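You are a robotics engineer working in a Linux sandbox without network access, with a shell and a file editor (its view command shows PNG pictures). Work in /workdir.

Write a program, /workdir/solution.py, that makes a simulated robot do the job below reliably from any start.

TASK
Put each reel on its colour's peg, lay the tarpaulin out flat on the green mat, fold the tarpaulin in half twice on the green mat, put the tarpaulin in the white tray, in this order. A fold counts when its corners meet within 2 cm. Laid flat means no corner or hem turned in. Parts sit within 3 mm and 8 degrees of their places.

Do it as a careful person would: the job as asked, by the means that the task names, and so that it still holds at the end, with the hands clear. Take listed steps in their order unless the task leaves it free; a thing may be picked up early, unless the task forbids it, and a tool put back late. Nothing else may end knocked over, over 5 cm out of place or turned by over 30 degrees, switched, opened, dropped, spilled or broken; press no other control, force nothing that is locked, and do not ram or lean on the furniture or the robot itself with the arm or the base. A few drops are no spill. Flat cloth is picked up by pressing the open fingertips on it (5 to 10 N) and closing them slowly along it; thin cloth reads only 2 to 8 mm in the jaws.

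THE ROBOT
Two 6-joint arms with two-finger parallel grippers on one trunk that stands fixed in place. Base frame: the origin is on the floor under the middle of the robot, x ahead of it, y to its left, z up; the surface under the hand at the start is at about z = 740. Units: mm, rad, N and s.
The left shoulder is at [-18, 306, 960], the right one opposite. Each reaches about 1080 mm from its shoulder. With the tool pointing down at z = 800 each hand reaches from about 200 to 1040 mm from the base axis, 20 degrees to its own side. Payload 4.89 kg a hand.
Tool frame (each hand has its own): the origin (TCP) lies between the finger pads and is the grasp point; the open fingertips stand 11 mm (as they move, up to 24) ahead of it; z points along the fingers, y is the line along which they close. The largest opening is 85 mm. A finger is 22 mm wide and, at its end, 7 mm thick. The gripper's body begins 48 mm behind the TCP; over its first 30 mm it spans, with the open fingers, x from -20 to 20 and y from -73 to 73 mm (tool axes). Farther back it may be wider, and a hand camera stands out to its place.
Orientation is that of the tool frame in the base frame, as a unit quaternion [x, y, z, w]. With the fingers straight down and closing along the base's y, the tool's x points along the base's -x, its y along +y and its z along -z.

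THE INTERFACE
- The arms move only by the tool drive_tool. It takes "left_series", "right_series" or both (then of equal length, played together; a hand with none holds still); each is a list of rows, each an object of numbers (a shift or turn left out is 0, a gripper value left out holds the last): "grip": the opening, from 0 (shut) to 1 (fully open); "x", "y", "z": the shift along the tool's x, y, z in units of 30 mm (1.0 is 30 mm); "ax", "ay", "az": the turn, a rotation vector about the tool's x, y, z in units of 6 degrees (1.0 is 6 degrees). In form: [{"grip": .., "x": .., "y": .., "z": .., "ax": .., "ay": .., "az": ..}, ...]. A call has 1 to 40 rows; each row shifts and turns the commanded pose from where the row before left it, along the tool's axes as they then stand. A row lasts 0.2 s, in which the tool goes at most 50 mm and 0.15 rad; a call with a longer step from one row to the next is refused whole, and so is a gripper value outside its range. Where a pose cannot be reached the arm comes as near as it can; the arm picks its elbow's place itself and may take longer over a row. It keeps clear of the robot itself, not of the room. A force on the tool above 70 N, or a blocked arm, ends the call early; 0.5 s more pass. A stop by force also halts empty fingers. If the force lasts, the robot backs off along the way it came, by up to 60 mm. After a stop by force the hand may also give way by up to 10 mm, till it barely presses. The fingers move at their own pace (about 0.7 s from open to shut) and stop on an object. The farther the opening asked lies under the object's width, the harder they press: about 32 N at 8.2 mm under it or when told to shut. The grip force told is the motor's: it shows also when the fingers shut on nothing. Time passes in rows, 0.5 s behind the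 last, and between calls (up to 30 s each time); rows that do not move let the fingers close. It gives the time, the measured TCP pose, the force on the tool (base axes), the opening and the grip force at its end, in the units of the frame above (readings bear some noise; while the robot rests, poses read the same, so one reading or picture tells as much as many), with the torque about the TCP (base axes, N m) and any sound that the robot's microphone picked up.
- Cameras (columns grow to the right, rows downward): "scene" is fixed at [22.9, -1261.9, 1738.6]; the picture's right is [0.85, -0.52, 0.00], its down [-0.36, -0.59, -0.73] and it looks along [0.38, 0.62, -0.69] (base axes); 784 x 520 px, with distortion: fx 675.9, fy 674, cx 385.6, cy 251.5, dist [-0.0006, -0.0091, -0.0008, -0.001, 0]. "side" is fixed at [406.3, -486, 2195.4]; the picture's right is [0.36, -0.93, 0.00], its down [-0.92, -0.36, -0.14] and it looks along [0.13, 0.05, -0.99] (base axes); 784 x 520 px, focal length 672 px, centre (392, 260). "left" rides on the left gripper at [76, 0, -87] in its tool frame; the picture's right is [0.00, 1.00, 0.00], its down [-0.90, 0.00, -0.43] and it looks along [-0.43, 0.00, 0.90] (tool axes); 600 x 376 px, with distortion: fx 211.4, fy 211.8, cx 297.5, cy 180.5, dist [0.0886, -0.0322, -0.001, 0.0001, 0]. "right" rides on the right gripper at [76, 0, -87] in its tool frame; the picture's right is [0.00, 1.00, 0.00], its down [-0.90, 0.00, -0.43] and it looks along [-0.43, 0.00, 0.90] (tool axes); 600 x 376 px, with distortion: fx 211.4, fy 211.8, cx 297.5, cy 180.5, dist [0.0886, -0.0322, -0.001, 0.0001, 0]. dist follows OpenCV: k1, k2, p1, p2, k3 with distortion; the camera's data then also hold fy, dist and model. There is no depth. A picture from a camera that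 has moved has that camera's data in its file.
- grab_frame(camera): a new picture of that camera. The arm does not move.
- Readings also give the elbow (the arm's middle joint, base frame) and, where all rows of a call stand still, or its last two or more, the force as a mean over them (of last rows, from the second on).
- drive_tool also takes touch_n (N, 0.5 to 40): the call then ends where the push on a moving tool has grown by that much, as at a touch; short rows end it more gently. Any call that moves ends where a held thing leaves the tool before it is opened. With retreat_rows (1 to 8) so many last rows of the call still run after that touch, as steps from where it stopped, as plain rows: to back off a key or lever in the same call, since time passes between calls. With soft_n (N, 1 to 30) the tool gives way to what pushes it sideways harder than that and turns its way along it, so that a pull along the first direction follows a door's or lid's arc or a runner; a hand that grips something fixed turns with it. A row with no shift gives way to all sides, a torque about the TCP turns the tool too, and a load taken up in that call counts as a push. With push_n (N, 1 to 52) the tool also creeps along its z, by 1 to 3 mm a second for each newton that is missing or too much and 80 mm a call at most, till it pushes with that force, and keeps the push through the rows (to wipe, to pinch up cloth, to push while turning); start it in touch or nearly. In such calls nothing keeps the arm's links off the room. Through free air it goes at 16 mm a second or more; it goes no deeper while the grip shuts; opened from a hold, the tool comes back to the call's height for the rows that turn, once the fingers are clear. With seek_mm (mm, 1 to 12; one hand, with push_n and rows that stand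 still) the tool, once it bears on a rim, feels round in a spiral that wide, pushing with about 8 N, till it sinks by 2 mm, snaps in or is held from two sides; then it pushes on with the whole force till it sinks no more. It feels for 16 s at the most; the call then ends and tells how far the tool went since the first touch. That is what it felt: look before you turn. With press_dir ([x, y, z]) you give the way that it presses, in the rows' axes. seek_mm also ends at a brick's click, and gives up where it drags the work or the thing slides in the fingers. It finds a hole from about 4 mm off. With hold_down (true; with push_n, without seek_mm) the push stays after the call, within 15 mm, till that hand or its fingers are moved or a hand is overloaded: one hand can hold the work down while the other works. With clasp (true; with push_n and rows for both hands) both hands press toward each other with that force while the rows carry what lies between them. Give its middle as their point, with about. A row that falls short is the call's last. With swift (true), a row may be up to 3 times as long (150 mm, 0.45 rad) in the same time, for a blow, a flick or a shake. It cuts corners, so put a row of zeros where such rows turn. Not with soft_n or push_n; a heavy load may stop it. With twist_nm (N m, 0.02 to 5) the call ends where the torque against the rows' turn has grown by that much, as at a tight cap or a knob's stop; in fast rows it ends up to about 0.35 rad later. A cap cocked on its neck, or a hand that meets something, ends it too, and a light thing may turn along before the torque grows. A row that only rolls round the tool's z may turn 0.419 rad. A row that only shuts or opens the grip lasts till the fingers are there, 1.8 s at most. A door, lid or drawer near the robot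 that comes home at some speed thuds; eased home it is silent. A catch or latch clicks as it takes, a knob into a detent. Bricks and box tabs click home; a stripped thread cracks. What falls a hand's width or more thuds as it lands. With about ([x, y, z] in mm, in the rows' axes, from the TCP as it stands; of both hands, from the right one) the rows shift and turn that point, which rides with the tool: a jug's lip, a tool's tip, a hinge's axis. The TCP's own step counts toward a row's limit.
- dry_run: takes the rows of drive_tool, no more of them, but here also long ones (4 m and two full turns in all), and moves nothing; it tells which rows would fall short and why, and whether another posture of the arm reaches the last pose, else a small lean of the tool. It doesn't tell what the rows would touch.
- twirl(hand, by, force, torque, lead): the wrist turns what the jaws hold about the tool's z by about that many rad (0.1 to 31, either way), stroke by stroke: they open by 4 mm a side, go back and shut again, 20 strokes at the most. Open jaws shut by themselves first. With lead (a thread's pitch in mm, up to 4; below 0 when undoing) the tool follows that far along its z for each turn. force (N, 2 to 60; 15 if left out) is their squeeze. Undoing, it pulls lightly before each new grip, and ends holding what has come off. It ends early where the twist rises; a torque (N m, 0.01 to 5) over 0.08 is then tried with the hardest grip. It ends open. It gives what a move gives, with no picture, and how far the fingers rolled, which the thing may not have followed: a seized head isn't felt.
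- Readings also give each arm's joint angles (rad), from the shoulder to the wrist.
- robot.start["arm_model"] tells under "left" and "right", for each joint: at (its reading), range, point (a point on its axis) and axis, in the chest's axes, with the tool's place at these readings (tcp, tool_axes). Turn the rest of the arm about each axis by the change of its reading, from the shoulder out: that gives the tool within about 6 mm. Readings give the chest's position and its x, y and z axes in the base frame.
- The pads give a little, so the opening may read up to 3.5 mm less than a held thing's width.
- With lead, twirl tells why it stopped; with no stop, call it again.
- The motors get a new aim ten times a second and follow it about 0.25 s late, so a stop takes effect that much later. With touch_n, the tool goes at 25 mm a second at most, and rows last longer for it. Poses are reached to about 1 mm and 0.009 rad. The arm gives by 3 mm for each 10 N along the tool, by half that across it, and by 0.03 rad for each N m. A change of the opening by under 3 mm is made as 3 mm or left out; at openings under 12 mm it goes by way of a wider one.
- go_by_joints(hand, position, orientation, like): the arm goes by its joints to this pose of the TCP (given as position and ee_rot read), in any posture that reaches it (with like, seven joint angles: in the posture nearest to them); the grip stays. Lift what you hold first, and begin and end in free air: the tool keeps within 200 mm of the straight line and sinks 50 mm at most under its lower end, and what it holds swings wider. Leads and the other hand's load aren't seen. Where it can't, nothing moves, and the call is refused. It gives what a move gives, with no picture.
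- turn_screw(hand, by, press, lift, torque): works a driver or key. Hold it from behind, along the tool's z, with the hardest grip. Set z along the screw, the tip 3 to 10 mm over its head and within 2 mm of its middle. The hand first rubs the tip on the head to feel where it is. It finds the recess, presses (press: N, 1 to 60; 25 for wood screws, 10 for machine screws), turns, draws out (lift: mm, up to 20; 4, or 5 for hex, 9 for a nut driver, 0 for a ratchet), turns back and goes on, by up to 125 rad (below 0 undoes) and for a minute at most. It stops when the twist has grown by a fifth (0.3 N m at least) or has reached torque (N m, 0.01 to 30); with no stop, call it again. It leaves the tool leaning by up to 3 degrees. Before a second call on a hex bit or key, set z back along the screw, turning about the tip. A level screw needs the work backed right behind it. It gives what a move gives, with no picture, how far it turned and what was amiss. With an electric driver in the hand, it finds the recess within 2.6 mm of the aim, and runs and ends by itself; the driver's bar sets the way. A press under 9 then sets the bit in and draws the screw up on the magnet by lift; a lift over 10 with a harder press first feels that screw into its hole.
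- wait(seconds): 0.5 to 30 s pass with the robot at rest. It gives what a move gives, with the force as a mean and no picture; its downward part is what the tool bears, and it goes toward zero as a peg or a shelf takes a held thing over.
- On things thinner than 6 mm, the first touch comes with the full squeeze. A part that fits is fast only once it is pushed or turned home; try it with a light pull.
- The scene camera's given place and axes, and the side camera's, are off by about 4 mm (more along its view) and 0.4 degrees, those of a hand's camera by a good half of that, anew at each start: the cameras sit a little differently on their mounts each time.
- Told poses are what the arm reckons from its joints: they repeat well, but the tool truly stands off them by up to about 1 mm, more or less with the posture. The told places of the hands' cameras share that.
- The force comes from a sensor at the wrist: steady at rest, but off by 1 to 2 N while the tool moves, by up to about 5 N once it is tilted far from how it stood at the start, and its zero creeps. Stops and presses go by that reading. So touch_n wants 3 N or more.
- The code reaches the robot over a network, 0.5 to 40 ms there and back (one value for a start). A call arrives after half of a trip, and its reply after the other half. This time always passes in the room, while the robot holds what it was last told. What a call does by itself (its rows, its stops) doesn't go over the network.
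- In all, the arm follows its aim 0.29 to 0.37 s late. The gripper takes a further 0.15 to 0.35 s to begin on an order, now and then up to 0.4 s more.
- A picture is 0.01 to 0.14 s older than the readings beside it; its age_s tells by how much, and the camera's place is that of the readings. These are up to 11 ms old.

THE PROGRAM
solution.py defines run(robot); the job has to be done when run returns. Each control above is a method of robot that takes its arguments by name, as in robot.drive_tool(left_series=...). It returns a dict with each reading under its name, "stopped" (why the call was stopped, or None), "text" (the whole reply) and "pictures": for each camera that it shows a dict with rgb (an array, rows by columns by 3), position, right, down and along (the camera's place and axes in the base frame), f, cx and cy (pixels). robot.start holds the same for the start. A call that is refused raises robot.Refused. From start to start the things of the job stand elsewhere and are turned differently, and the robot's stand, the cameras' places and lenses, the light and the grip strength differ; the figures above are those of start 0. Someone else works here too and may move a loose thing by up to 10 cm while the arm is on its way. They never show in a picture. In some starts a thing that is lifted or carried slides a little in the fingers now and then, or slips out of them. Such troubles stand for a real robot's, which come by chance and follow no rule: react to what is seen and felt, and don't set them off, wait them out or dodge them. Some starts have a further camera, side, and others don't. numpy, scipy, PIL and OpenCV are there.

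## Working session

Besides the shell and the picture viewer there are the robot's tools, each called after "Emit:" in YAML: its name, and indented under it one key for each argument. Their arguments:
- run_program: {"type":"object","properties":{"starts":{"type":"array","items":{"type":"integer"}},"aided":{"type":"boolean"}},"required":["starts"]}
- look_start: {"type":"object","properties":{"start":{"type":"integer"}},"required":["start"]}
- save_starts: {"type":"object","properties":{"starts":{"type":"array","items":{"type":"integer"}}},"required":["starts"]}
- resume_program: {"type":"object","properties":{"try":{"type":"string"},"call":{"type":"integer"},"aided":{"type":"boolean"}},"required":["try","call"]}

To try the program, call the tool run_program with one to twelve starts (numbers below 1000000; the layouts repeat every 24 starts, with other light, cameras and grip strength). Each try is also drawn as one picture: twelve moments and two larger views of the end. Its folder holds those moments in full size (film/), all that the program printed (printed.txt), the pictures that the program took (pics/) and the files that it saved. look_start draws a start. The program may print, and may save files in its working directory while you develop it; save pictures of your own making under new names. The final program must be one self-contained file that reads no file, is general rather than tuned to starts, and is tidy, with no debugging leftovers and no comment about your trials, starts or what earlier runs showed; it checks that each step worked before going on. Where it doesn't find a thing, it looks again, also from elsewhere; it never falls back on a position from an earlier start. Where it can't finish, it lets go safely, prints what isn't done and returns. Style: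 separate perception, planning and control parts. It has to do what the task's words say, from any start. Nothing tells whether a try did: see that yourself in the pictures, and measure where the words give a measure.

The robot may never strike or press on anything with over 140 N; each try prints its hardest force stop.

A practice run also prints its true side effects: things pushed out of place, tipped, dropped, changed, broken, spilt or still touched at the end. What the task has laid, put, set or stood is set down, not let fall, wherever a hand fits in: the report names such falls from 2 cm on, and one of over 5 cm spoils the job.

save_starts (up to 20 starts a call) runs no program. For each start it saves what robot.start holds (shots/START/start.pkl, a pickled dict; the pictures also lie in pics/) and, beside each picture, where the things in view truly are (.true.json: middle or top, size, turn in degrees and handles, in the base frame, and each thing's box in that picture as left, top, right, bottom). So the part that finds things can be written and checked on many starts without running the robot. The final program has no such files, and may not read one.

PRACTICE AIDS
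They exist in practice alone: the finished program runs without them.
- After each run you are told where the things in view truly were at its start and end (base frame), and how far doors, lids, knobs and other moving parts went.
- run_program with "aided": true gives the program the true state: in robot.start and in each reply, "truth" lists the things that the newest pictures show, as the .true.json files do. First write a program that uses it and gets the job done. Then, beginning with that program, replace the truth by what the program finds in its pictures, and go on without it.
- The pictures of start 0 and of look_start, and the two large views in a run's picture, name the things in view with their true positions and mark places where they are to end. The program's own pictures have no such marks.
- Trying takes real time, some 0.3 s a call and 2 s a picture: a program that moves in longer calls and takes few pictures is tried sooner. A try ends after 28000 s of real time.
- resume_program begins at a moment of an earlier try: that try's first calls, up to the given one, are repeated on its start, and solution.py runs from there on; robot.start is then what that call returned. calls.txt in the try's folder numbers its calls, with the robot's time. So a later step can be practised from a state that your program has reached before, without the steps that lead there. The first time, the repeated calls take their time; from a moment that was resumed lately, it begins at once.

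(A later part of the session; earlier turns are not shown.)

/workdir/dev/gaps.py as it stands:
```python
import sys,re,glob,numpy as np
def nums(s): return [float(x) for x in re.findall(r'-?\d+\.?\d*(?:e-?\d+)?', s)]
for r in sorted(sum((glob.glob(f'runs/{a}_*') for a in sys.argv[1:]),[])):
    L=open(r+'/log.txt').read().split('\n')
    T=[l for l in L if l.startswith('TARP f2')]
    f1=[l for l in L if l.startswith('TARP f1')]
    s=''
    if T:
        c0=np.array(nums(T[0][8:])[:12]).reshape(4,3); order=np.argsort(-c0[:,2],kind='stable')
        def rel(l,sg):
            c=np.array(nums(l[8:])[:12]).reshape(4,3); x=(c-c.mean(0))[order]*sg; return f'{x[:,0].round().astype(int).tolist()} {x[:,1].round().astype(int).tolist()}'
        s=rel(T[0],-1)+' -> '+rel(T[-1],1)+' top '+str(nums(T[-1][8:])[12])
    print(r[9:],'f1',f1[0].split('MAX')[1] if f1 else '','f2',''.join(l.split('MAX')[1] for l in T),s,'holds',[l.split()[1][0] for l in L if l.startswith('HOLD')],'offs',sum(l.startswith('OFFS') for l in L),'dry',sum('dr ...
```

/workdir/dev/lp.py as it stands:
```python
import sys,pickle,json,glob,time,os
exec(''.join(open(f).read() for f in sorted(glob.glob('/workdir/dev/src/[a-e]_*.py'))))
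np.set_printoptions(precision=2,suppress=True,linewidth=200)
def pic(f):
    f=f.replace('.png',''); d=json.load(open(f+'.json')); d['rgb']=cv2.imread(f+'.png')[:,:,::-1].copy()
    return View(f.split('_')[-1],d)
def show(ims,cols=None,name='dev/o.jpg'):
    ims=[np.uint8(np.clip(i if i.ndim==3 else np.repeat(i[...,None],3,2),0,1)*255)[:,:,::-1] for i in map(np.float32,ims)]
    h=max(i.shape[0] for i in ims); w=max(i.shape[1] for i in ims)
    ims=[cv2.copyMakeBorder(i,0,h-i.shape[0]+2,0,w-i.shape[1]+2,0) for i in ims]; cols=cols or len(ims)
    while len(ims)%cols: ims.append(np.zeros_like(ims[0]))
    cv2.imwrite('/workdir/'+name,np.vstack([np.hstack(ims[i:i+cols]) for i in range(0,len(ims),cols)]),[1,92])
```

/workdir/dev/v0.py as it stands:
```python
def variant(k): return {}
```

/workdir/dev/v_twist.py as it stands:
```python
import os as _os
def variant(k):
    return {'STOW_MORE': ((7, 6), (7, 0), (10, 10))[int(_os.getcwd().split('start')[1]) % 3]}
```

```bash
cd /workdir && python3 dev/gaps.py 067 | cut -c1-160; python3 dev/pair.py 067
```

```text
start960 f1  14.0 f2  15.9 16.3 17.9 [-3, 1, 3, -1] [3, 4, -10, 4] -> [4, 2, -12, 5] [0, -4, 4, 1] top 762.0 holds ['T', 'T'] offs 1 dry 4 ['Done.']
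start962 f1  12.2 f2  12.1 11.2 16.0 36.5 [2, 2, -6, 2] [6, -1, -1, -5] -> [-1, -1, -9, 10] [10, 2, 1, -12] top 775.0 holds ['T', 'T'] offs 2 dry 4 ['Done.']
start963 f1  13.5 f2  12.4 11.7 11.4 10.0 [-3, 0, -4, 6] [4, -2, 0, -3] -> [1, 0, -1, 0] [5, -2, 1, -3] top 765.0 holds ['T', 'T'] offs 1 dry 4 ['Done.']
start965 f1  9.2 f2  12.2 12.2 13.2 16.8 [0, 0, -4, 5] [6, 0, -2, -4] -> [-2, -3, -2, 7] [7, 0, -4, -4] top 764.0 holds ['T', 'T'] offs 2 dry 4 ['Done.']
start966 f1  9.6 f2  9.6 9.1 11.1 12.7 [1, 1, -5, 3] [5, -2, 0, -3] -> [0, 0, -6, 6] [6, -2, 0, -5] top 767.0 holds ['T', 'T'] offs 2 dry 4 ['Done.']
start971 f1  10.5 f2  14.4 14.7 12.8 12.7 [-3, -1, -2, 7] [5, -1, 1, -4] -> [0, 0, -5, 5] [7, -1, -2, -4] top 764.0 holds ['T', 'T'] offs 1 dry 4 ['Done.']
start972 f1  11.0 f2  10.9 11.7 13.1 13.4 [-2, 1, -3, 5] [-4, -1, 5, 0] -> [2, 4, -8, 2] [-3, -2, 4, 0] top 766.0 holds ['T', 'T'] offs 1 dry 4 ['Done.']
start974 f1  8.3 f2  14.2 13.9 19.0 18.1 [0, 1, -4, 4] [7, 2, -2, -6] -> [5, 4, -7, -2] [7, 1, -4, -5] top 765.0 holds ['T', 'T'] offs 2 dry 4 ['Done.']
start975 f1  9.5 f2  11.0 9.9 11.7 20.3 [-1, 0, -3, 3] [5, -1, -1, -4] -> [6, 6, -12, 2] [6, -1, -3, -3] top 763.0 holds ['T', 'T'] offs 1 dry 4 ['Done.']
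start976 f1  9.2 f2  15.3 15.2 15.8 15.4 [1, 2, -5, 2] [8, 2, -3, -6] -> [0, 0, -6, 4] [8, 1, -3, -6] top 765.0 holds ['T', 'T'] offs 2 dry 4 ['Done.']
start977 f1  9.6 f2  18.4 17.7 17.2 18.9 [-4, -2, -1, 8] [7, 3, -3, -6] -> [0, 0, -4, 4] [10, 4, -6, -8] top 764.0 holds ['T', 'T'] offs 5 dry 4 ['Done.']
start979 f1  10.8 f2  12.4 10.7 11.9 14.2 [0, 0, -3, 3] [6, -3, 1, -5] -> [0, -1, -3, 4] [7, -2, 0, -6] top 768.0 holds ['T', 'T'] offs 2 dry 4 ['Done.']
```

View /workdir/dev/o.jpg

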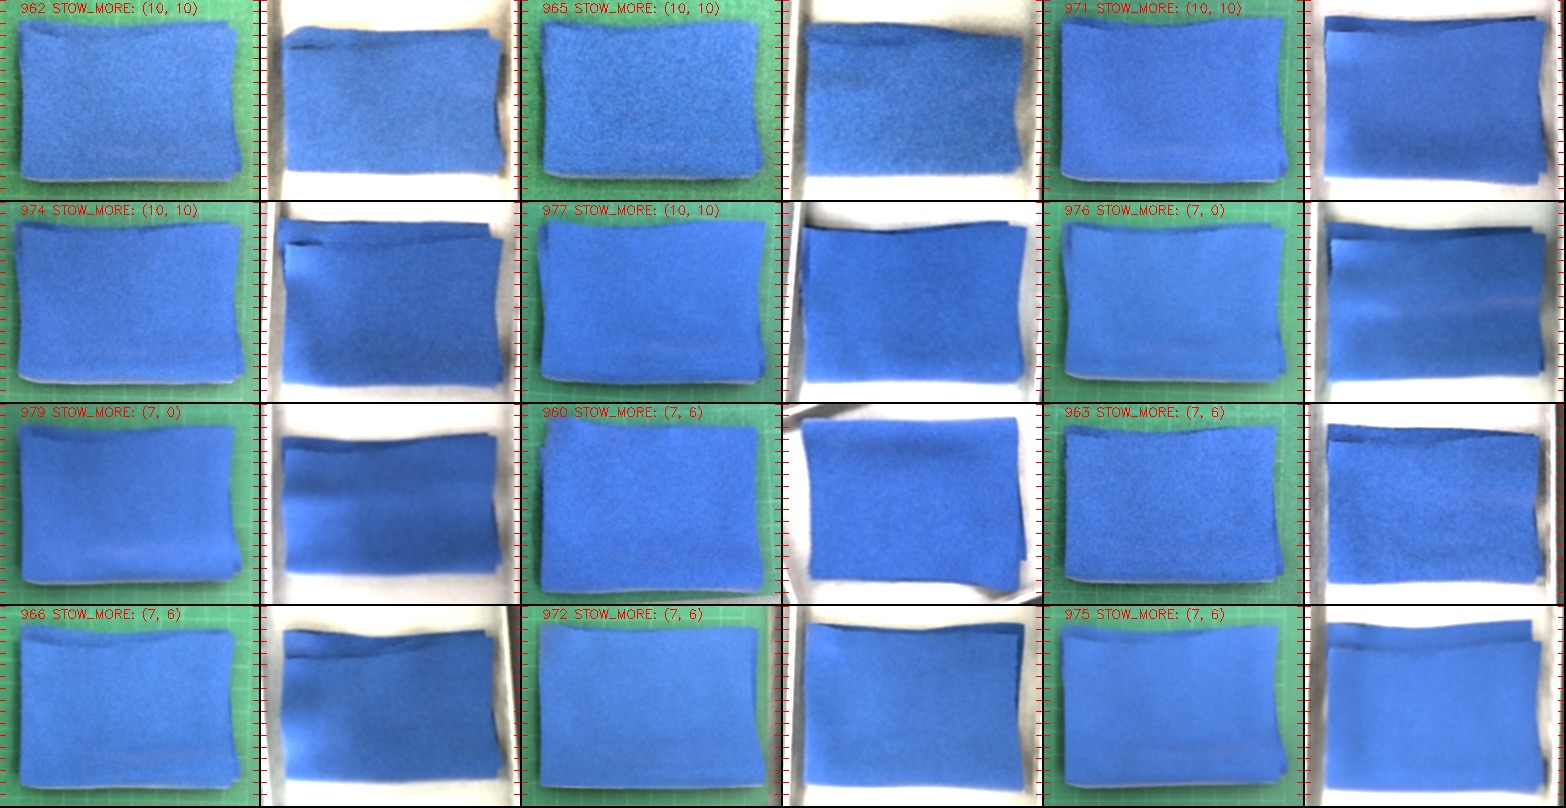

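```bash
cd /workdir && ls dev | head -100 && wc -l dev/src/* && grep -n "TWIST\|FALL_SHORT\|STOW_MORE" -r dev/src dev/v_twist.py dev/v0.py
```

```text
_x.py
build.sh
callno.py
cam0.py
crease.py
crop.py
dr.sh
dry_rows.pkl
e1.py
e10.py
e2.py
e3.py
e4.py
e5.py
e6.py
e7.py
e8.py
e9.py
ed.py
ends.py
f1.py
f1b.py
final_059.py
final_064.py
gaps.py
last.sh
lay.py
lg.sh
lib0.py
lp.py
m2.sh
m_scene0.jpg
m_scene1.jpg
m_side0.jpg
m_side1.jpg
mo.py
mont.py
o.jpg
o2.jpg
pair.py
seq.py
sheets.py
show.sh
sidep.py
skew.py
sm.py
src
src_bak1
src_ctx10a
src_ctx11a
src_ctx12a
src_ctx13a
src_ctx13b
src_ctx14a
src_ctx15a
src_ctx5
src_ctx6
src_ctx7
src_ctx9a
stag.py
summ.py
t1.py
t10.py
t11.py
t12.py
t13.py
t14.py
t15.py
t16.py
t17.py
t18.py
t19.py
t2.py
t20.py
t21.py
t22.py
t23.py
t24.py
t25.py
t26.py
t27.py
t28.py
t29.py
t3.py
t30.py
t31.py
t32.py
t4.py
t40.py
t41.py
t42.py
t5.py
t6.py
t7.py
t8.py
t9.py
tents.py
v0.py
v1.py
v2.py
   162 dev/src/a_head.py
   393 dev/src/b_perception.py
   614 dev/src/c_planning.py
   318 dev/src/d_control.py
   479 dev/src/e_job.py
    93 dev/src/z_harness.py
  2059 total
dev/src/c_planning.py:26:FALL_SHORT = (5.5, -3.5)
dev/src/c_planning.py:27:TWIST = 0.045
dev/src/c_planning.py:530:    corner = Rect(far[(side + 1) // 2], 2 * (axis - FOLD_SKEW * skew) - hem.angle + side * TWIST, hem.size)
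dev/src/c_planning.py:531:    return Rect(corner.at(-FALL_SHORT[0], -side * (hem.size[1] / 2 + FALL_SHORT[1])), corner.angle, hem.size)
dev/src/e_job.py:9:STOW_MORE = (7, 0)
dev/src/e_job.py:436:        landing = held.at(flap(self.sheet, plan.grasp) + FALL_SHORT[0], side * (HEM_INSET + FALL_SHORT[1]), MAT_Z + 2)
dev/src/e_job.py:447:            overhangs += np.array(STOW_MORE)[::self.loose_side()]
dev/v_twist.py:3:    return {'STOW_MORE': ((7, 6), (7, 0), (10, 10))[int(_os.getcwd().split('start')[1]) % 3]}
```

```bash
cd /workdir && cat dev/src/c_planning*
```

```text
# ======================================================================
# Planning
# ======================================================================

REEL_OPENING = 50.0
REEL_GRIP = 21.0
REEL_RELEASE = 38.0
REEL_CARRY_Z = PEG_TOP_Z + 10 + REEL_HEIGHT / 2
TIPPING_LEAN = 1.13
SLIDE_OPENING = 42.0
SLIDE_INSET = 34.0
FOLD_OPENING = 42.0
FOLD_INSET = 12.0
FOLD_SKEW = 0.3
TENT_HEIGHT = 50.0
LAY_LEAN = 0.5
LAY_HEIGHT = 7.0
OVERHANG = 25.0
HEM_INSET = 20.0
SCOOP_LEAN = 0.7
SCOOP_DEPTH = 40.0
SCOOP_GAP = 5.0
HEM_LEAN = 0.2
HEM_HEIGHT = 12.0
# How far inside the far corner, ahead and aside, the second fold ends: the lowest corner lies hidden beneath it.
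FALL_SHORT = (5.5, -3.5)
TWIST = 0.045
HEM_RELEASE = 20.0
BAY_RELEASE = 34.0
HITCH = 130.0
DRAG_LEAN = 0.45
# The way of a drawn corner: along the bay's u and v from its middle, and above the table.
DRAG_MARKS = ((-100, 215, 25), (-50, 135, 50), (-25, 80, 50), (5, 20, 30), (64, -62, 20))

ReelPlan = namedtuple('ReelPlan', 'hand yaw pick_axes place_axes')
RescuePlan = namedtuple('RescuePlan', 'hand pick lean opening room place yaw')
SlidePlan = namedtuple('SlidePlan', 'paths result')
PinchPlan = namedtuple('PinchPlan', 'spots axes direction track paths result')
Station = namedtuple('Station', 'point angle lean opening', defaults=[0.0])
Grip = namedtuple('Grip', 'aside slant camera_side')
HemPlan = namedtuple('HemPlan', 'grips grasp stations')


class Arm:
    """The inverse kinematics of one arm, elbow up, as spheres that cover its links."""

    UPPER_ARM, FOREARM, WRIST_OFFSET, WRIST, TOOL = 425.0, 392.0, 134.0, 100.0, 242.0
    STRETCH = 803.0
    SHOULDER_ROOM = 166.0
    ROLL = 2.85
    RADII = np.array([64, 55, 55, 65, 65, 50, 48, 62, 60, 60, 45, 38, 38, 28])

    def __init__(self, hand, start):
        self.base = np.array(start['arm_model'][hand]['point'][0]) + start['chest position']
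        self.side = 1 if hand == 'left' else -1

    def facing(self, pose):
        """The bearing of the arm's plane."""
        wrist = pose.p - self.TOOL * pose.R[:, 2] - self.base
        return bearing(wrist) + self.side * math.asin(min(1.0, self.WRIST_OFFSET / math.hypot(*wrist[:2])))

    def links(self, pose, reserve=0.0):
        """Centres of the spheres, or None where the arm cannot take the pose."""
        x, y, z = pose.R.T
        ahead = heading(self.facing(pose))
        outward = self.side * left_of(ahead)
        wrist_axis = unit((z @ ahead) * UP - z[2] * ahead)
        wrist = pose.p - self.TOOL * z
        bend = wrist - self.WRIST * wrist_axis
        end = bend + self.WRIST_OFFSET * outward
        span = length(end - self.base)
        if (apart(end, self.base) < self.SHOULDER_ROOM - 0.1 * (end[2] - self.base[2]) or span > self.STRETCH - reserve
                or x @ wrist_axis > -math.cos(self.ROLL)):
            return None
        slope = math.atan2(end[2] - self.base[2], (end - self.base) @ ahead) + math.acos(
            (span ** 2 + self.UPPER_ARM ** 2 - self.FOREARM ** 2) / (2 * span * self.UPPER_ARM))
        elbow = self.base + self.UPPER_ARM * (math.cos(slope) * ahead + math.sin(slope) * UP)
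        upper_arm = [self.base + share * (elbow - self.base) - 138 * outward for share in (0.15, 0.45, 0.72, 1)]
        return np.array([*upper_arm, elbow, (2 * elbow + end) / 3, (elbow + 2 * end) / 3, end, bend, wrist,
                         pose.p - 150 * z, pose.p - 75 * z + 35 * y, pose.p - 75 * z - 35 * y,
                         pose.p + pose.R @ CAMERA_IN_TOOL])


class Workspace:
    """Where the arms may be: in reach, clear of each other, and short of whatever is behind the tarpaulin."""

    def __init__(self, start, mat, tarp):
        self.arms = {hand: Arm(hand, start) for hand in HANDS}
        self.mat = mat
        self.limit = mat.local(tarp)[1] + 100

    def hands_near(self, point):
        return sorted(HANDS, key=lambda hand: apart(self.arms[hand].base, point))

    def fits(self, hand, poses, reserve=0.0):
        for pose in poses:
            links = self.arms[hand].links(pose, reserve)
            if links is None or np.max(self.mat.local(links)[:, 1] + Arm.RADII) > self.limit - reserve:
                return False
        return True

    def gap(self, poses):
        """The room between the two arms at {hand: pose}."""
        left, right = (self.arms[hand].links(poses[hand], -13) for hand in HANDS)
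        if left is None or right is None:
            return math.inf
        return np.min(np.linalg.norm(left[:, None] - right, axis=-1) - Arm.RADII[:, None] - Arm.RADII)

    def routes(self, starts, goals):
        """Straight ways between poses, {hand: poses}, on which no wrist rolls through its stop."""
        ends = {}
        for hand, goal in goals.items():
            ends[hand] = []
            for pose in (starts[hand], goal):
                yaw, lean = yaw_and_lean(pose.R)
                facing = self.arms[hand].facing(pose)
                ends[hand].append(np.array([*pose.p, facing + wrap(yaw - facing), *lean]))
        parts = max(math.ceil(max(length(b[:3] - a[:3]) / 120, length(b[3:] - a[3:]) / 0.42, 1))
                    for a, b in ends.values())
        return {hand: [Pose(x[:3], pointing(x[3], x[4:])) for x in np.linspace(a, b, parts + 1)[1:]]
                for hand, (a, b) in ends.items()}

    def parking(self, hand, now, other, other_poses):
        """A drawn-in pose, as near to the present one as leaves the other arm room."""
        base = self.arms[hand].base
        options = []
        for swing in np.arange(-0.9, 1.0, 0.15):
            angle = bearing(now.p - base) + swing
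            pose = Pose(at_height(base + 410 * heading(angle), TABLE_Z + 300), pointing(angle))
            if abs(angle) < 1.2 and self.fits(hand, [pose]):
                room = min(self.gap({hand: pose, other: theirs}) for theirs in other_poses)
                options.append((min(room, 130) - 20 * abs(swing), pose))
        return max(options, key=lambda option: option[0])[1] if options else now

    def look_pose(self, hand, point, height, yaw, ahead=0.0):
        """A pose with the camera at this height over point, leaning out or in as far as the reach demands."""
        outward = heading(bearing(point - self.arms[hand].base))
        for lean in sorted(np.arange(-8, 19) * 0.05, key=abs):
            axes = pointing(yaw, lean * outward)
            pose = Pose(point - axes @ (CAMERA_IN_TOOL + [-ahead, 0, height]), axes)
            if pose.p[2] > PEG_TOP_Z + 20 and self.fits(hand, [pose], reserve=5):
                return pose
        return None


def cheapest(options):
    """The plan of the cheapest (cost, plan), or None if there is none."""
    return min(options, key=lambda option: option[0], default=(0, None))[1]


def reel_pose(centre, axes):
    """The pose in which the pads hold the upper part of an upright reel with this centre."""
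    return Pose(centre + 3 * UP - 13 * axes[:, 2], axes)


def camera_over(point, pose):
    """The pose shifted level so that its camera is over point."""
    return Pose(at_height(point - pose.R @ CAMERA_IN_TOOL, pose.p[2]), pose.R)


def plan_reel(space, hands, reel, peg, others, tray):
    """The hand and the tool's axes for taking the reel and for setting it on its peg."""
    def usable(hand, place, axes):
        high = reel_pose(at_height(place, REEL_CARRY_Z), axes)
        low = reel_pose(at_height(place, MAT_Z + REEL_HEIGHT / 2), axes)
        return space.fits(hand, [low, high, camera_over(place, high)], reserve=5)

    def room(yaw):
        fingers = [reel + side * (REEL_OPENING / 2 + 6) * left_of(heading(yaw)) for side in (-1, 1)]
        return min([apart(finger, other) - REEL_RADIUS for finger in fingers for other in others]
                   + [-tray.outline.margin(finger) for finger in fingers] + [40])

    to_reel = math.copysign(1, tray.outline.v @ (reel - peg))
    along_row = [tray.outline.angle + side * math.pi / 2 + slant
                 for slant in (0, 0.3, -0.3, 0.6, -0.6) for side in (to_reel, -to_reel)]
    for lean, hand in itertools.product((0.0, 0.17, 0.34), hands):
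        def axes(yaw, lean=lean):
            return pointing(yaw, lean * heading(yaw))
        place = next((yaw for yaw in along_row if usable(hand, peg, axes(yaw))), None)
        if place is None:
            continue
        picks = [place + change for change in np.linspace(-math.pi, math.pi, 25)]
        picks = [yaw for yaw in picks if room(yaw) > 14 and usable(hand, reel, axes(yaw))]
        if picks:
            pick = max(picks, key=lambda yaw, place=place: room(yaw) - 4 * abs(yaw - place))
            return ReelPlan(hand, pick, axes(pick), axes(place))
    return None


def rescue_pose(centre, yaw, lean=0.0):
    """The pose in which the pads reach a little past the reel's middle; a lean leaves the camera uppermost."""
    axes = pointing(yaw, -lean * heading(yaw))
    return Pose(centre - 16 * axes[:, 2] + 4 * lean * UP, axes)


def past_walls(tray, reel, point):
    """How far point lies past the middle of the tray's outer wall and, for a reel inside, of its divider."""
    distances = [tray.outline.margin(point) - WALL / 2, tray.outline.local(point)[0] + PEGS_TO_TRAY - PEGS_TO_DIVIDER]
    return np.array(distances if tray.outline.margin(reel.centre) > 0 else distances[:1])


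def finger_room(tray, reel, columns, centre, yaw, opening):
    """The room between fingers that come down around centre and the walls or the columns, each (place, radius)."""
    reel_past = past_walls(tray, reel, reel.centre)
    rooms = [8]
    for side in (-1, 1):
        finger = Rect(centre + side * (opening / 2 + 4) * left_of(heading(yaw)), yaw, (22, 8))
        sides = np.sign(np.where(abs(reel_past) < 8, past_walls(tray, reel, finger.centre), reel_past))
        rooms += [np.min(past_walls(tray, reel, corner) * sides) - WALL / 2 for corner in finger.corners()]
        rooms += [length(np.maximum(abs(finger.local(place)) - finger.size / 2, 0)) - radius
                  for place, radius in columns]
    return min(rooms)


def plan_rescue(space, hands, reel, upright, columns, tray, tried):
    """How to take a fallen or far reel from among the columns, and where to put it down.

    The poses that were tried in vain come last.
    """
    z = (TRAY_FLOOR_Z if tray.outline.margin(reel.centre) > 0 else MAT_Z) + REEL_RADIUS
    yaws = reel.angle + np.linspace(0, 2 * math.pi, 24 if upright else 4, endpoint=False)
    picks = []
    for yaw, shift, opening in itertools.product(yaws, np.linspace(-9, 9, 7), (44.0, 34.0)):
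        centre = at_height(reel.centre + shift * heading(yaw), z)
        room = finger_room(tray, reel, columns, centre, yaw, opening)
        repeats = sum(apart(pose.p, centre) < 5 and abs(pose.R[:, 1] @ heading(yaw)) < 0.4 for pose in tried)
        if room > -6:
            picks.append((room - 0.2 * abs(shift) + 0.05 * opening - 4 * repeats, centre, yaw, opening, room))
    picks.sort(key=lambda option: -option[0])
    for lean, (_, centre, yaw, opening, room), hand in itertools.product((0, 0.3, -0.3, 0.6, 0.9), picks, hands):
        pick = rescue_pose(centre, yaw, lean)
        if space.fits(hand, [pick, raised(pick, 60)], reserve=5):
            leans = [lean] if upright or lean else [0, TIPPING_LEAN]
            place = _free_place(space, hand, leans, [place for place, _ in columns])
            if place:
                return RescuePlan(hand, pick, lean, opening, room, *place)
    return None


def plan_nudge(space, hands, reel, columns, tray):
    """Shut fingertips press on a hemmed-in reel and draw it along the tray's walls, the way that is most open."""
    def openness(angle):
        points = [reel.centre + way * heading(angle) for way in (8, 16, 24, 32)]
        return sum(min(REEL_RADIUS, *(abs(past_walls(tray, reel, point)) - WALL / 2),
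                       *(apart(point, place) - radius for place, radius in columns)) for point in points)

    angle = max(tray.outline.angle + np.arange(4) * math.pi / 2, key=openness)
    points = [at_height(reel.centre + way * heading(angle), TRAY_RIM_Z) for way in (2, 21)]
    for lean, hand, yaw in itertools.product((0, 0.25, 0.5), hands, (angle, angle + math.pi)):
        axes = pointing(yaw, lean * heading(bearing(reel.centre - space.arms[hand].base)))
        poses = [tips_at(point - 14 * axes[:, 2], axes) for point in points]
        if space.fits(hand, poses + [raised(poses[0], 62)], reserve=5):
            return SlidePlan({hand: poses}, Rect(np.mean(points, 0), reel.angle, reel.size))
    return None


def _free_place(space, hand, leans, others):
    """The place on the mat and the yaw that give the leaning hand most room."""
    options = []
    for a, b, yaw in itertools.product(range(-120, 41, 40), range(-120, 81, 40), np.radians(range(0, 360, 45))):
        place = space.mat.at(a, b, MAT_Z + REEL_RADIUS)
        body = [place + distance * heading(yaw) for distance in (0, 50, 100)]
        room = min(apart(point, other) for point in body for other in others)
        options.append((min(room, 110, 2 * space.mat.grown(30).margin(body[-1])) - 0.05 * math.hypot(a, b), place, yaw))
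    for _, place, yaw in sorted(options, key=lambda option: -option[0]):
        poses = [raised(rescue_pose(place, yaw, lean), height) for height in (60, 0) for lean in leans]
        if space.fits(hand, poses, reserve=15):
            if np.min((space.arms[hand].links(poses[-1])[:, 2] - Arm.RADII)[:-4]) > PEG_TOP_Z + 10:
                return place, yaw
    return None


def trailing(now, spot, legs):
    """The rectangles that a sheet passes as it trails behind the drawn spot.

    Each leg is (slant, distance): the spot moves at that slant to the line from the sheet's middle.
    """
    hitch = length(spot) + (0.27 * length(now.size)) ** 2 / length(spot)
    slants, steps = np.repeat(np.reshape(legs, (-1, 2)) * [1, 1 / 3], 3, axis=0).T
    swings = steps * np.sin(slants) / hitch
    angles = now.angle + np.cumsum(swings)
    moves = steps * np.exp(1j * (angles - swings / 2 + bearing(spot) + slants))
    centres = complex(*now.at(*spot)[:2]) + np.cumsum(moves) - complex(*spot) * np.exp(1j * angles)
    return [Rect((centre.real, centre.imag), angle, now.size) for centre, angle in zip(centres, angles)]


def _press_paths(space, hand, points, angles):
    """The ways (cost, poses) in which a hand can press on the cloth all along these points."""
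    paths = []
    for lean, quarter in itertools.product((0, 0.2, -0.2, 0.4, -0.4), range(4)):
        yaws = np.array(angles) + quarter * math.pi / 2
        poses = [raised(tips_at(at_height(point, MAT_Z + 2), pointing(yaw, lean * heading(yaw)), SLIDE_OPENING),
                        11 * abs(lean)) for point, yaw in zip(points, yaws)]
        if space.fits(hand, poses + [raised(poses[0], 62)], reserve=5):
            paths.append((abs(lean) + 0.01 * abs(wrap(yaws[0] - space.arms[hand].facing(poses[0]))), poses))
    return sorted(paths, key=lambda path: path[0])


def plan_pull(space, now, goal):
< truncated lines 300-347 >
...for hand, line in zip(HANDS, order)))]
        for _, *paths in sorted(pairs, key=lambda pair: pair[0]):
            if all(space.gap(dict(zip(HANDS, poses))) > 15 for poses in zip(*paths)):
                return SlidePlan(dict(zip(HANDS, paths)), Rect(sheet.rect.centre, sheet.rect.angle, size))
    return None


def track_poses(spot, axes, direction, track):
    """Poses of shut fingers along a track of (advance, height, lean), the fingertips trailing."""
    return [tips_at(spot + advance * direction + height * UP, tilt(-lean * direction) @ axes)
            for advance, height, lean in track]


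def fold_line(sheet):
    """The two places to pinch, so that the corners meet when the sheet hangs from them, and half its length."""
    corners = sheet.corners
    first, second = (corners[0] + corners[3]) / 2, (corners[1] + corners[2]) / 2
    middle, across = (first + second) / 2, (corners[3] - corners[0] + corners[2] - corners[1]) / 2
    along = -left_of(unit(across))
    along = unit(along + FOLD_SKEW * (unit(second - first) - along))
    reach, aside = Rect(middle, bearing(along), (0, 0)).local(sheet.outline).T
    spots = []
    for end, inward in ((first, 1), (second, -1)):
        hem = reach[(abs(aside) < 25) & (abs(reach - (end - middle) @ along) < 30)]
        edge = np.median(hem) if len(hem) else (end - middle) @ along
        spots.append(at_height(middle + along * (edge + inward * FOLD_INSET), MAT_Z + 1))
    return spots, length(across) / 2


def lower_layer_shift(sheet, direction):
    """Which way the lower half of a skewed sheet will stick out, once it is folded and laid down along direction."""
    corners = sheet.corners
    across = corners[3] - corners[0] + corners[2] - corners[1]
    crease = unit(corners[1] - corners[0] + corners[2] - corners[3])
    return crease * (across @ crease) * math.copysign(0.5, across @ direction)


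def hang_and_lay(hang, end):
    """The track that lifts a sheet till it hangs, and draws it flat with a shallow touchdown."""
    landing = [(0, hang + 16, 0), (18, hang + 2, 0), (62, hang - 16, 0), (98, hang - 40, 0),
               (58 + hang, LAY_HEIGHT, LAY_LEAN)]
    start = end - landing[-1][0]
    return [(0, TENT_HEIGHT, 0), (0, hang + 20, 0)] + [(start + way, height, lean) for way, height, lean in landing]


def fold_plans(space, sheet, reserve=0.0):
    """The ways, best first, in which two hands pinch the fold's ends, lift the sheet and lay its halves down."""
    spots, half = fold_line(sheet)
    along = unit(spots[1] - spots[0])
    middle = (spots[0] + spots[1]) / 2
    weak = space.arms[space.hands_near(middle)[1]]
    directions = sorted((left_of(along), -left_of(along)), key=lambda way: way @ (middle - weak.base))
    left_first = apart(spots[0], weak.base) < apart(spots[1], weak.base)
    spots = dict(zip(HANDS, spots if left_first == (weak.side > 0) else spots[::-1]))
    plans = []
    for direction, share in itertools.product(directions, (0.65, 0.8, 0.9, 1.0, 1.1)):
        track = hang_and_lay(half - FOLD_OPENING / 2, share * half - FOLD_OPENING / 2)
        result = Rect(middle + (share - 0.5) * half * direction, bearing(direction),
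                      (half, apart(*spots.values()) + 2 * FOLD_INSET))
        if space.mat.margin(result.corners()) < reserve / 2:
            continue
        options = {hand: _fold_holds(space, hand, spot, unit(middle - spot), direction, track, reserve)
                   for hand, spot in spots.items()}
        for left, right in sorted(itertools.product(*options.values()), key=lambda pair: pair[0][0] + pair[1][0]):
            costs, axes, paths = (dict(zip(HANDS, pair)) for pair in zip(left, right))
            if all(space.gap(dict(zip(HANDS, poses))) > 12 + reserve / 2 for poses in zip(*paths.values())):
                plan = PinchPlan(spots, axes, direction, track, paths, result)
                plans.append((sum(costs.values()) + 0.01 * share, plan))
                break
    return [plan for _, plan in sorted(plans, key=lambda option: option[0])]


def _fold_holds(space, hand, spot, inward, direction, track, reserve):
    """The ways (cost, axes, poses) in which one hand can follow the track, leaning along the fold."""
    holds = []
    for flip, lean in itertools.product((0, 1), np.arange(-0.3, 0.51, 0.05)):
        axes = pointing(bearing(inward) + flip * math.pi, lean * inward)
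        poses = track_poses(spot, axes, direction, [(0, 0, 0), track[1], track[2], track[-1]])
        if space.fits(hand, poses, reserve):
            holds.append((lean ** 2 + 0.01 * flip, axes, poses))
    return holds


def place_for_fold(space, now):
    """The place, well inside the mat and toward the farther arm, at which both hands can fold the sheet."""
    weak = space.arms[space.hands_near(space.mat.centre)[1]].base
    places = []
    for quarter, a, b in itertools.product(range(-2, 2), range(-60, 61, 6), range(-96, 97, 12)):
        rotation = wrap(space.mat.angle + quarter * math.pi / 2 - now.angle)
        place = Rect(space.mat.at(a, b), now.angle + rotation, now.size)
        margin = space.mat.margin(place.corners())
        if margin > 9 and abs(rotation) < 2.2:
            places.append((0.5 * max(apart(place.centre, weak), 850) + 0.2 * apart(place.centre, now.centre)
                           - min(margin, 18) + 60 * abs(rotation) + 5 * rotation, place))
    places = [place for _, place in sorted(places, key=lambda option: option[0])]
    return next((place for reserve in (12, 4) for place in places[:6] + places[6::7]
                 if fold_plans(space, Sheet(place, place.corners(), place.corners()), reserve)), None)


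def plan_shift(space, stages, lead):
    """One hand presses on a folded sheet, lead mm from its middle along u, and moves it through the rectangles."""
    steps = stages[:1]
    for now, goal in zip(stages, stages[1:]):
        count = math.ceil(max(abs(goal.angle - now.angle) / 0.3, apart(now.centre, goal.centre) / 60, 1))
        steps += [Rect(now.centre + share * (goal.centre - now.centre), now.angle + share * (goal.angle - now.angle),
                       now.size) for share in np.linspace(0, 1, count + 1)[1:]]
    points, angles = [step.at(lead, 0) for step in steps], [step.angle for step in steps]
    return cheapest([(cost + 0.001 * apart(points[0], space.arms[hand].base), SlidePlan({hand: poses}, steps[-1]))
                     for hand in HANDS for cost, poses in _press_paths(space, hand, points, angles)[:1]])


def near_hem(sheet):
    """The frame that has its origin in the middle of the sheet's first hem, with u pointing into the sheet."""
    right, left = sheet.corners[[0, 3]]
    return Rect((right + left) / 2, bearing(-left_of(left - right)), (0, apart(right, left)))


def over_the_edge(sheet, edge, side, overhangs):
    """Where the sheet lies when its near corners, right and left, jut out so far over the table's edge at side."""
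    hem = near_hem(sheet)
    angle = edge.angle + (overhangs[1] - overhangs[0]) / hem.size[1]
    placed = Rect(edge.at(-np.mean(overhangs), side), angle, hem.size)
    return Rect(placed.at(*hem.local(sheet.rect.centre)), sheet.rect.angle + wrap(angle - hem.angle), sheet.rect.size)


def hem_pose(grip, station):
    """A hand's pose at a station, whose point lies on the line through the lower fingertips, at the hem's middle."""
    way = heading(station.angle)
    inward = -grip.camera_side * left_of(way)
    axes = tilt(station.lean * way) @ pointing(bearing(inward), grip.slant * inward)
    jaws = math.cos(station.lean) * way + math.sin(station.lean) * UP
    return tips_at(station.point + grip.aside * left_of(way) + station.opening / 2 * jaws, axes, station.opening)


def hem_paths(grips, stations):
    return {hand: [hem_pose(grip, station) for station in stations] for hand, grip in grips.items()}


def scoop(grasp):
    """Stations that bring the open lower fingers under the jutting hem and lift it, up to the station grasp."""
    return [Station(grasp.point + way * heading(grasp.angle) + height * UP, grasp.angle, grasp.lean, FULL_OPENING)
            for way, height in ((-45, 60), (-42, -SCOOP_DEPTH), (-2, -SCOOP_DEPTH), (-1, -14), (0, -4))]


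def closing(grasp):
    """Stations that shut the jaws after the scoop, while the lower fingertips keep nearly still."""
    return [Station(grasp.point - 4 * share * UP, grasp.angle, grasp.lean, share * FULL_OPENING)
            for share in np.linspace(1, 0, 11)]


def hem_plans(space, asides, grasp, stations):
    """The ways in which the hands, {hand: place along the hem}, can scoop it up and carry it; upright ones first."""
    stations_all = scoop(grasp) + stations
    usable = []
    for hand, aside in asides.items():
        camera_sides = (np.sign(aside),) if len(asides) == 2 else (1, -1)
        grips = (Grip(aside, *way) for way in itertools.product(np.arange(-0.5, 0.66, 0.05), camera_sides))
        usable.append([grip for grip in grips if space.fits(hand, (hem_pose(grip, at) for at in stations_all))])
    for choice in sorted(itertools.product(*usable), key=lambda choice: sum(grip.slant ** 2 for grip in choice)):
        grips = dict(zip(asides, choice))
        if len(grips) == 1 or all(space.gap(dict(zip(grips, poses))) > 12
                                  for poses in zip(*hem_paths(grips, stations_all).values())):
            yield HemPlan(grips, grasp, stations)


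def both_corners(sheet):
    aside = near_hem(sheet).size[1] / 2 - HEM_INSET
    return {'left': aside, 'right': -aside}


def flap(sheet, grasp):
    """How far the hem will stand out beyond the fingertips, once it is folded over."""
    return (grasp.point - near_hem(sheet).centre) @ heading(grasp.angle) + SCOOP_GAP


def plan_landing(sheet, side):
    """Where the near hem is to fall in the second fold.

    A skewed sheet cannot meet exactly at both sides, so it is made to meet at side, where the loose corners are.
    """
    hem, near, far = near_hem(sheet), sheet.corners[[0, 3]], sheet.corners[[1, 2]]
    axis = bearing((far - near).sum(0))
    skew = wrap(axis - bearing(-left_of(near[1] - near[0] + far[1] - far[0])))
    corner = Rect(far[(side + 1) // 2], 2 * (axis - FOLD_SKEW * skew) - hem.angle + side * TWIST, hem.size)
    return Rect(corner.at(-FALL_SHORT[0], -side * (hem.size[1] / 2 + FALL_SHORT[1])), corner.angle, hem.size)


def fold_over(start, end, peak):
    """Stations that take a hem from start up to the height peak, which sets the crease, and down to end."""
    shape = [(0.04, 25, start.lean), (0.21, peak - 20, start.lean / 3), (0.29, peak, 0),
             (0.45, peak - 8, end.lean / 3), (0.69, peak - 40, end.lean / 1.5)]
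    return [start] + [Station(at_height(start.point + share * (end.point - start.point), MAT_Z + height),
                              start.angle + share * wrap(end.angle - start.angle), lean)
                      for share, height, lean in shape] + [end]


def second_fold_plans(space, sheet, grasp, side):
    """The ways to fold the near hem onto the far one.

    Where an arm is too short for that, the sheet is first drawn to the mat's near edge and the hands lean forward.
    """
    landing = plan_landing(sheet, side)
    half = apart(landing.centre, near_hem(sheet).centre) / 2
    room = space.mat.local(landing.centre)[0] - half + space.mat.size[0] / 2
    for back, lean in [(0, -HEM_LEAN)] + [(room, lean) for lean in np.arange(-HEM_LEAN, 0.5, 0.1)]:
        shift = -back * heading(grasp.angle)
        start = grasp._replace(point=grasp.point + shift + 0.1 * back * UP)
        end = Station(landing.at(-flap(sheet, grasp), 0, MAT_Z + HEM_HEIGHT) + shift, landing.angle, lean)
        yield from hem_plans(space, both_corners(sheet), grasp, fold_over(start, end, half - flap(sheet, grasp)))


def corrected(plan, ahead, aside):
    """The plan of a fold whose hem is to fall so much farther ahead and to the left."""
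    end, peak = plan.stations[-1], max(station.point[2] for station in plan.stations) - MAT_Z
    end = end._replace(point=Rect(end.point, end.angle, (0, 0)).at(ahead, aside, end.point[2]))
    return plan._replace(stations=fold_over(plan.stations[0], end, peak + 0.6 * ahead))


def laid_in_the_bay(start, sheet, bay):
    """Stations that lift a sheet by its hem, carry it over the bay and draw it flat on the bay's floor."""
    askew = wrap(bearing(sheet.rect.centre - near_hem(sheet).centre) - start.angle)
    depths, sides = Rect(start.point, start.angle + askew, (0, 0)).local(sheet.corners).T
    hang = depths.max()
    clear = TRAY_RIM_Z + hang + 25
    lift = [Station(at_height(start.point + ahead * heading(start.angle), z), start.angle, start.lean)
            for ahead, z in ((5, TABLE_Z + 30), (60, TABLE_Z + hang), (90, clear))]
    landing = ((65, clear - TRAY_FLOOR_Z), (65, hang + 5), (37, hang - 12), (-5, hang - 50), (-35, 10))
    return lift + [Station(bay.at(ahead, -(sides.min() + sides.max()) / 2, TRAY_FLOOR_Z + height), bay.angle - askew,
                           start.lean) for ahead, height in landing]


def drawn_into_the_bay(start, aside, sheet, bay):
    """Stations that draw a sheet by one corner over the mat and the tray's rim, so that it trails and stays flat."""
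    angle, corner = start.angle, start.point + aside * left_of(heading(start.angle))
    diagonal = bearing(sheet.rect.centre - corner) - angle
    marks = [corner + 40 * (UP / 2 - left_of(heading(angle)))] + [bay.at(a, b, TABLE_Z + z) for a, b, z in DRAG_MARKS]
    stations = []
    for mark in marks:
        for place in np.linspace(corner, mark, 5)[1:]:
            angle -= (place - corner) @ left_of(heading(angle + diagonal)) / HITCH
            corner = place
            stations.append(Station(corner - aside * left_of(heading(angle)), angle, DRAG_LEAN))
    return stations


def both_reach(space, bay):
    """Whether both hands can hold a hem over the far end of the bay."""
    station = Station(bay.at(65, 0, TRAY_RIM_Z + 100), bay.angle, SCOOP_LEAN)
    return any(hem_plans(space, {'left': 70.0, 'right': -70.0}, station, []))


def stow_plans(space, sheet, grasp, bay):
    """The ways to get the folded sheet into the bay; hanging from one hand, it would curl up."""
    asides = both_corners(sheet)
    yield from hem_plans(space, asides, grasp, laid_in_the_bay(grasp, sheet, bay))
    for hand in space.hands_near(bay.centre):
        yield from hem_plans(space, {hand: asides['right']}, grasp,
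                             drawn_into_the_bay(grasp, asides['right'], sheet, bay))


def plan_half_turn(space, now):
    """One hand turns the folded sheet end for end, at the nearest place where it stays on the mat."""
    room = np.maximum(space.mat.size - length(now.size), 0) / 2
    centre = space.mat.at(*np.clip(space.mat.local(now.centre), -room, room))
    plans = (plan_shift(space, [now, Rect(centre, now.angle, now.size), Rect(centre, now.angle + half, now.size)], 0.0)
             for half in (math.pi, -math.pi))
    return next(filter(None, plans), None)
```

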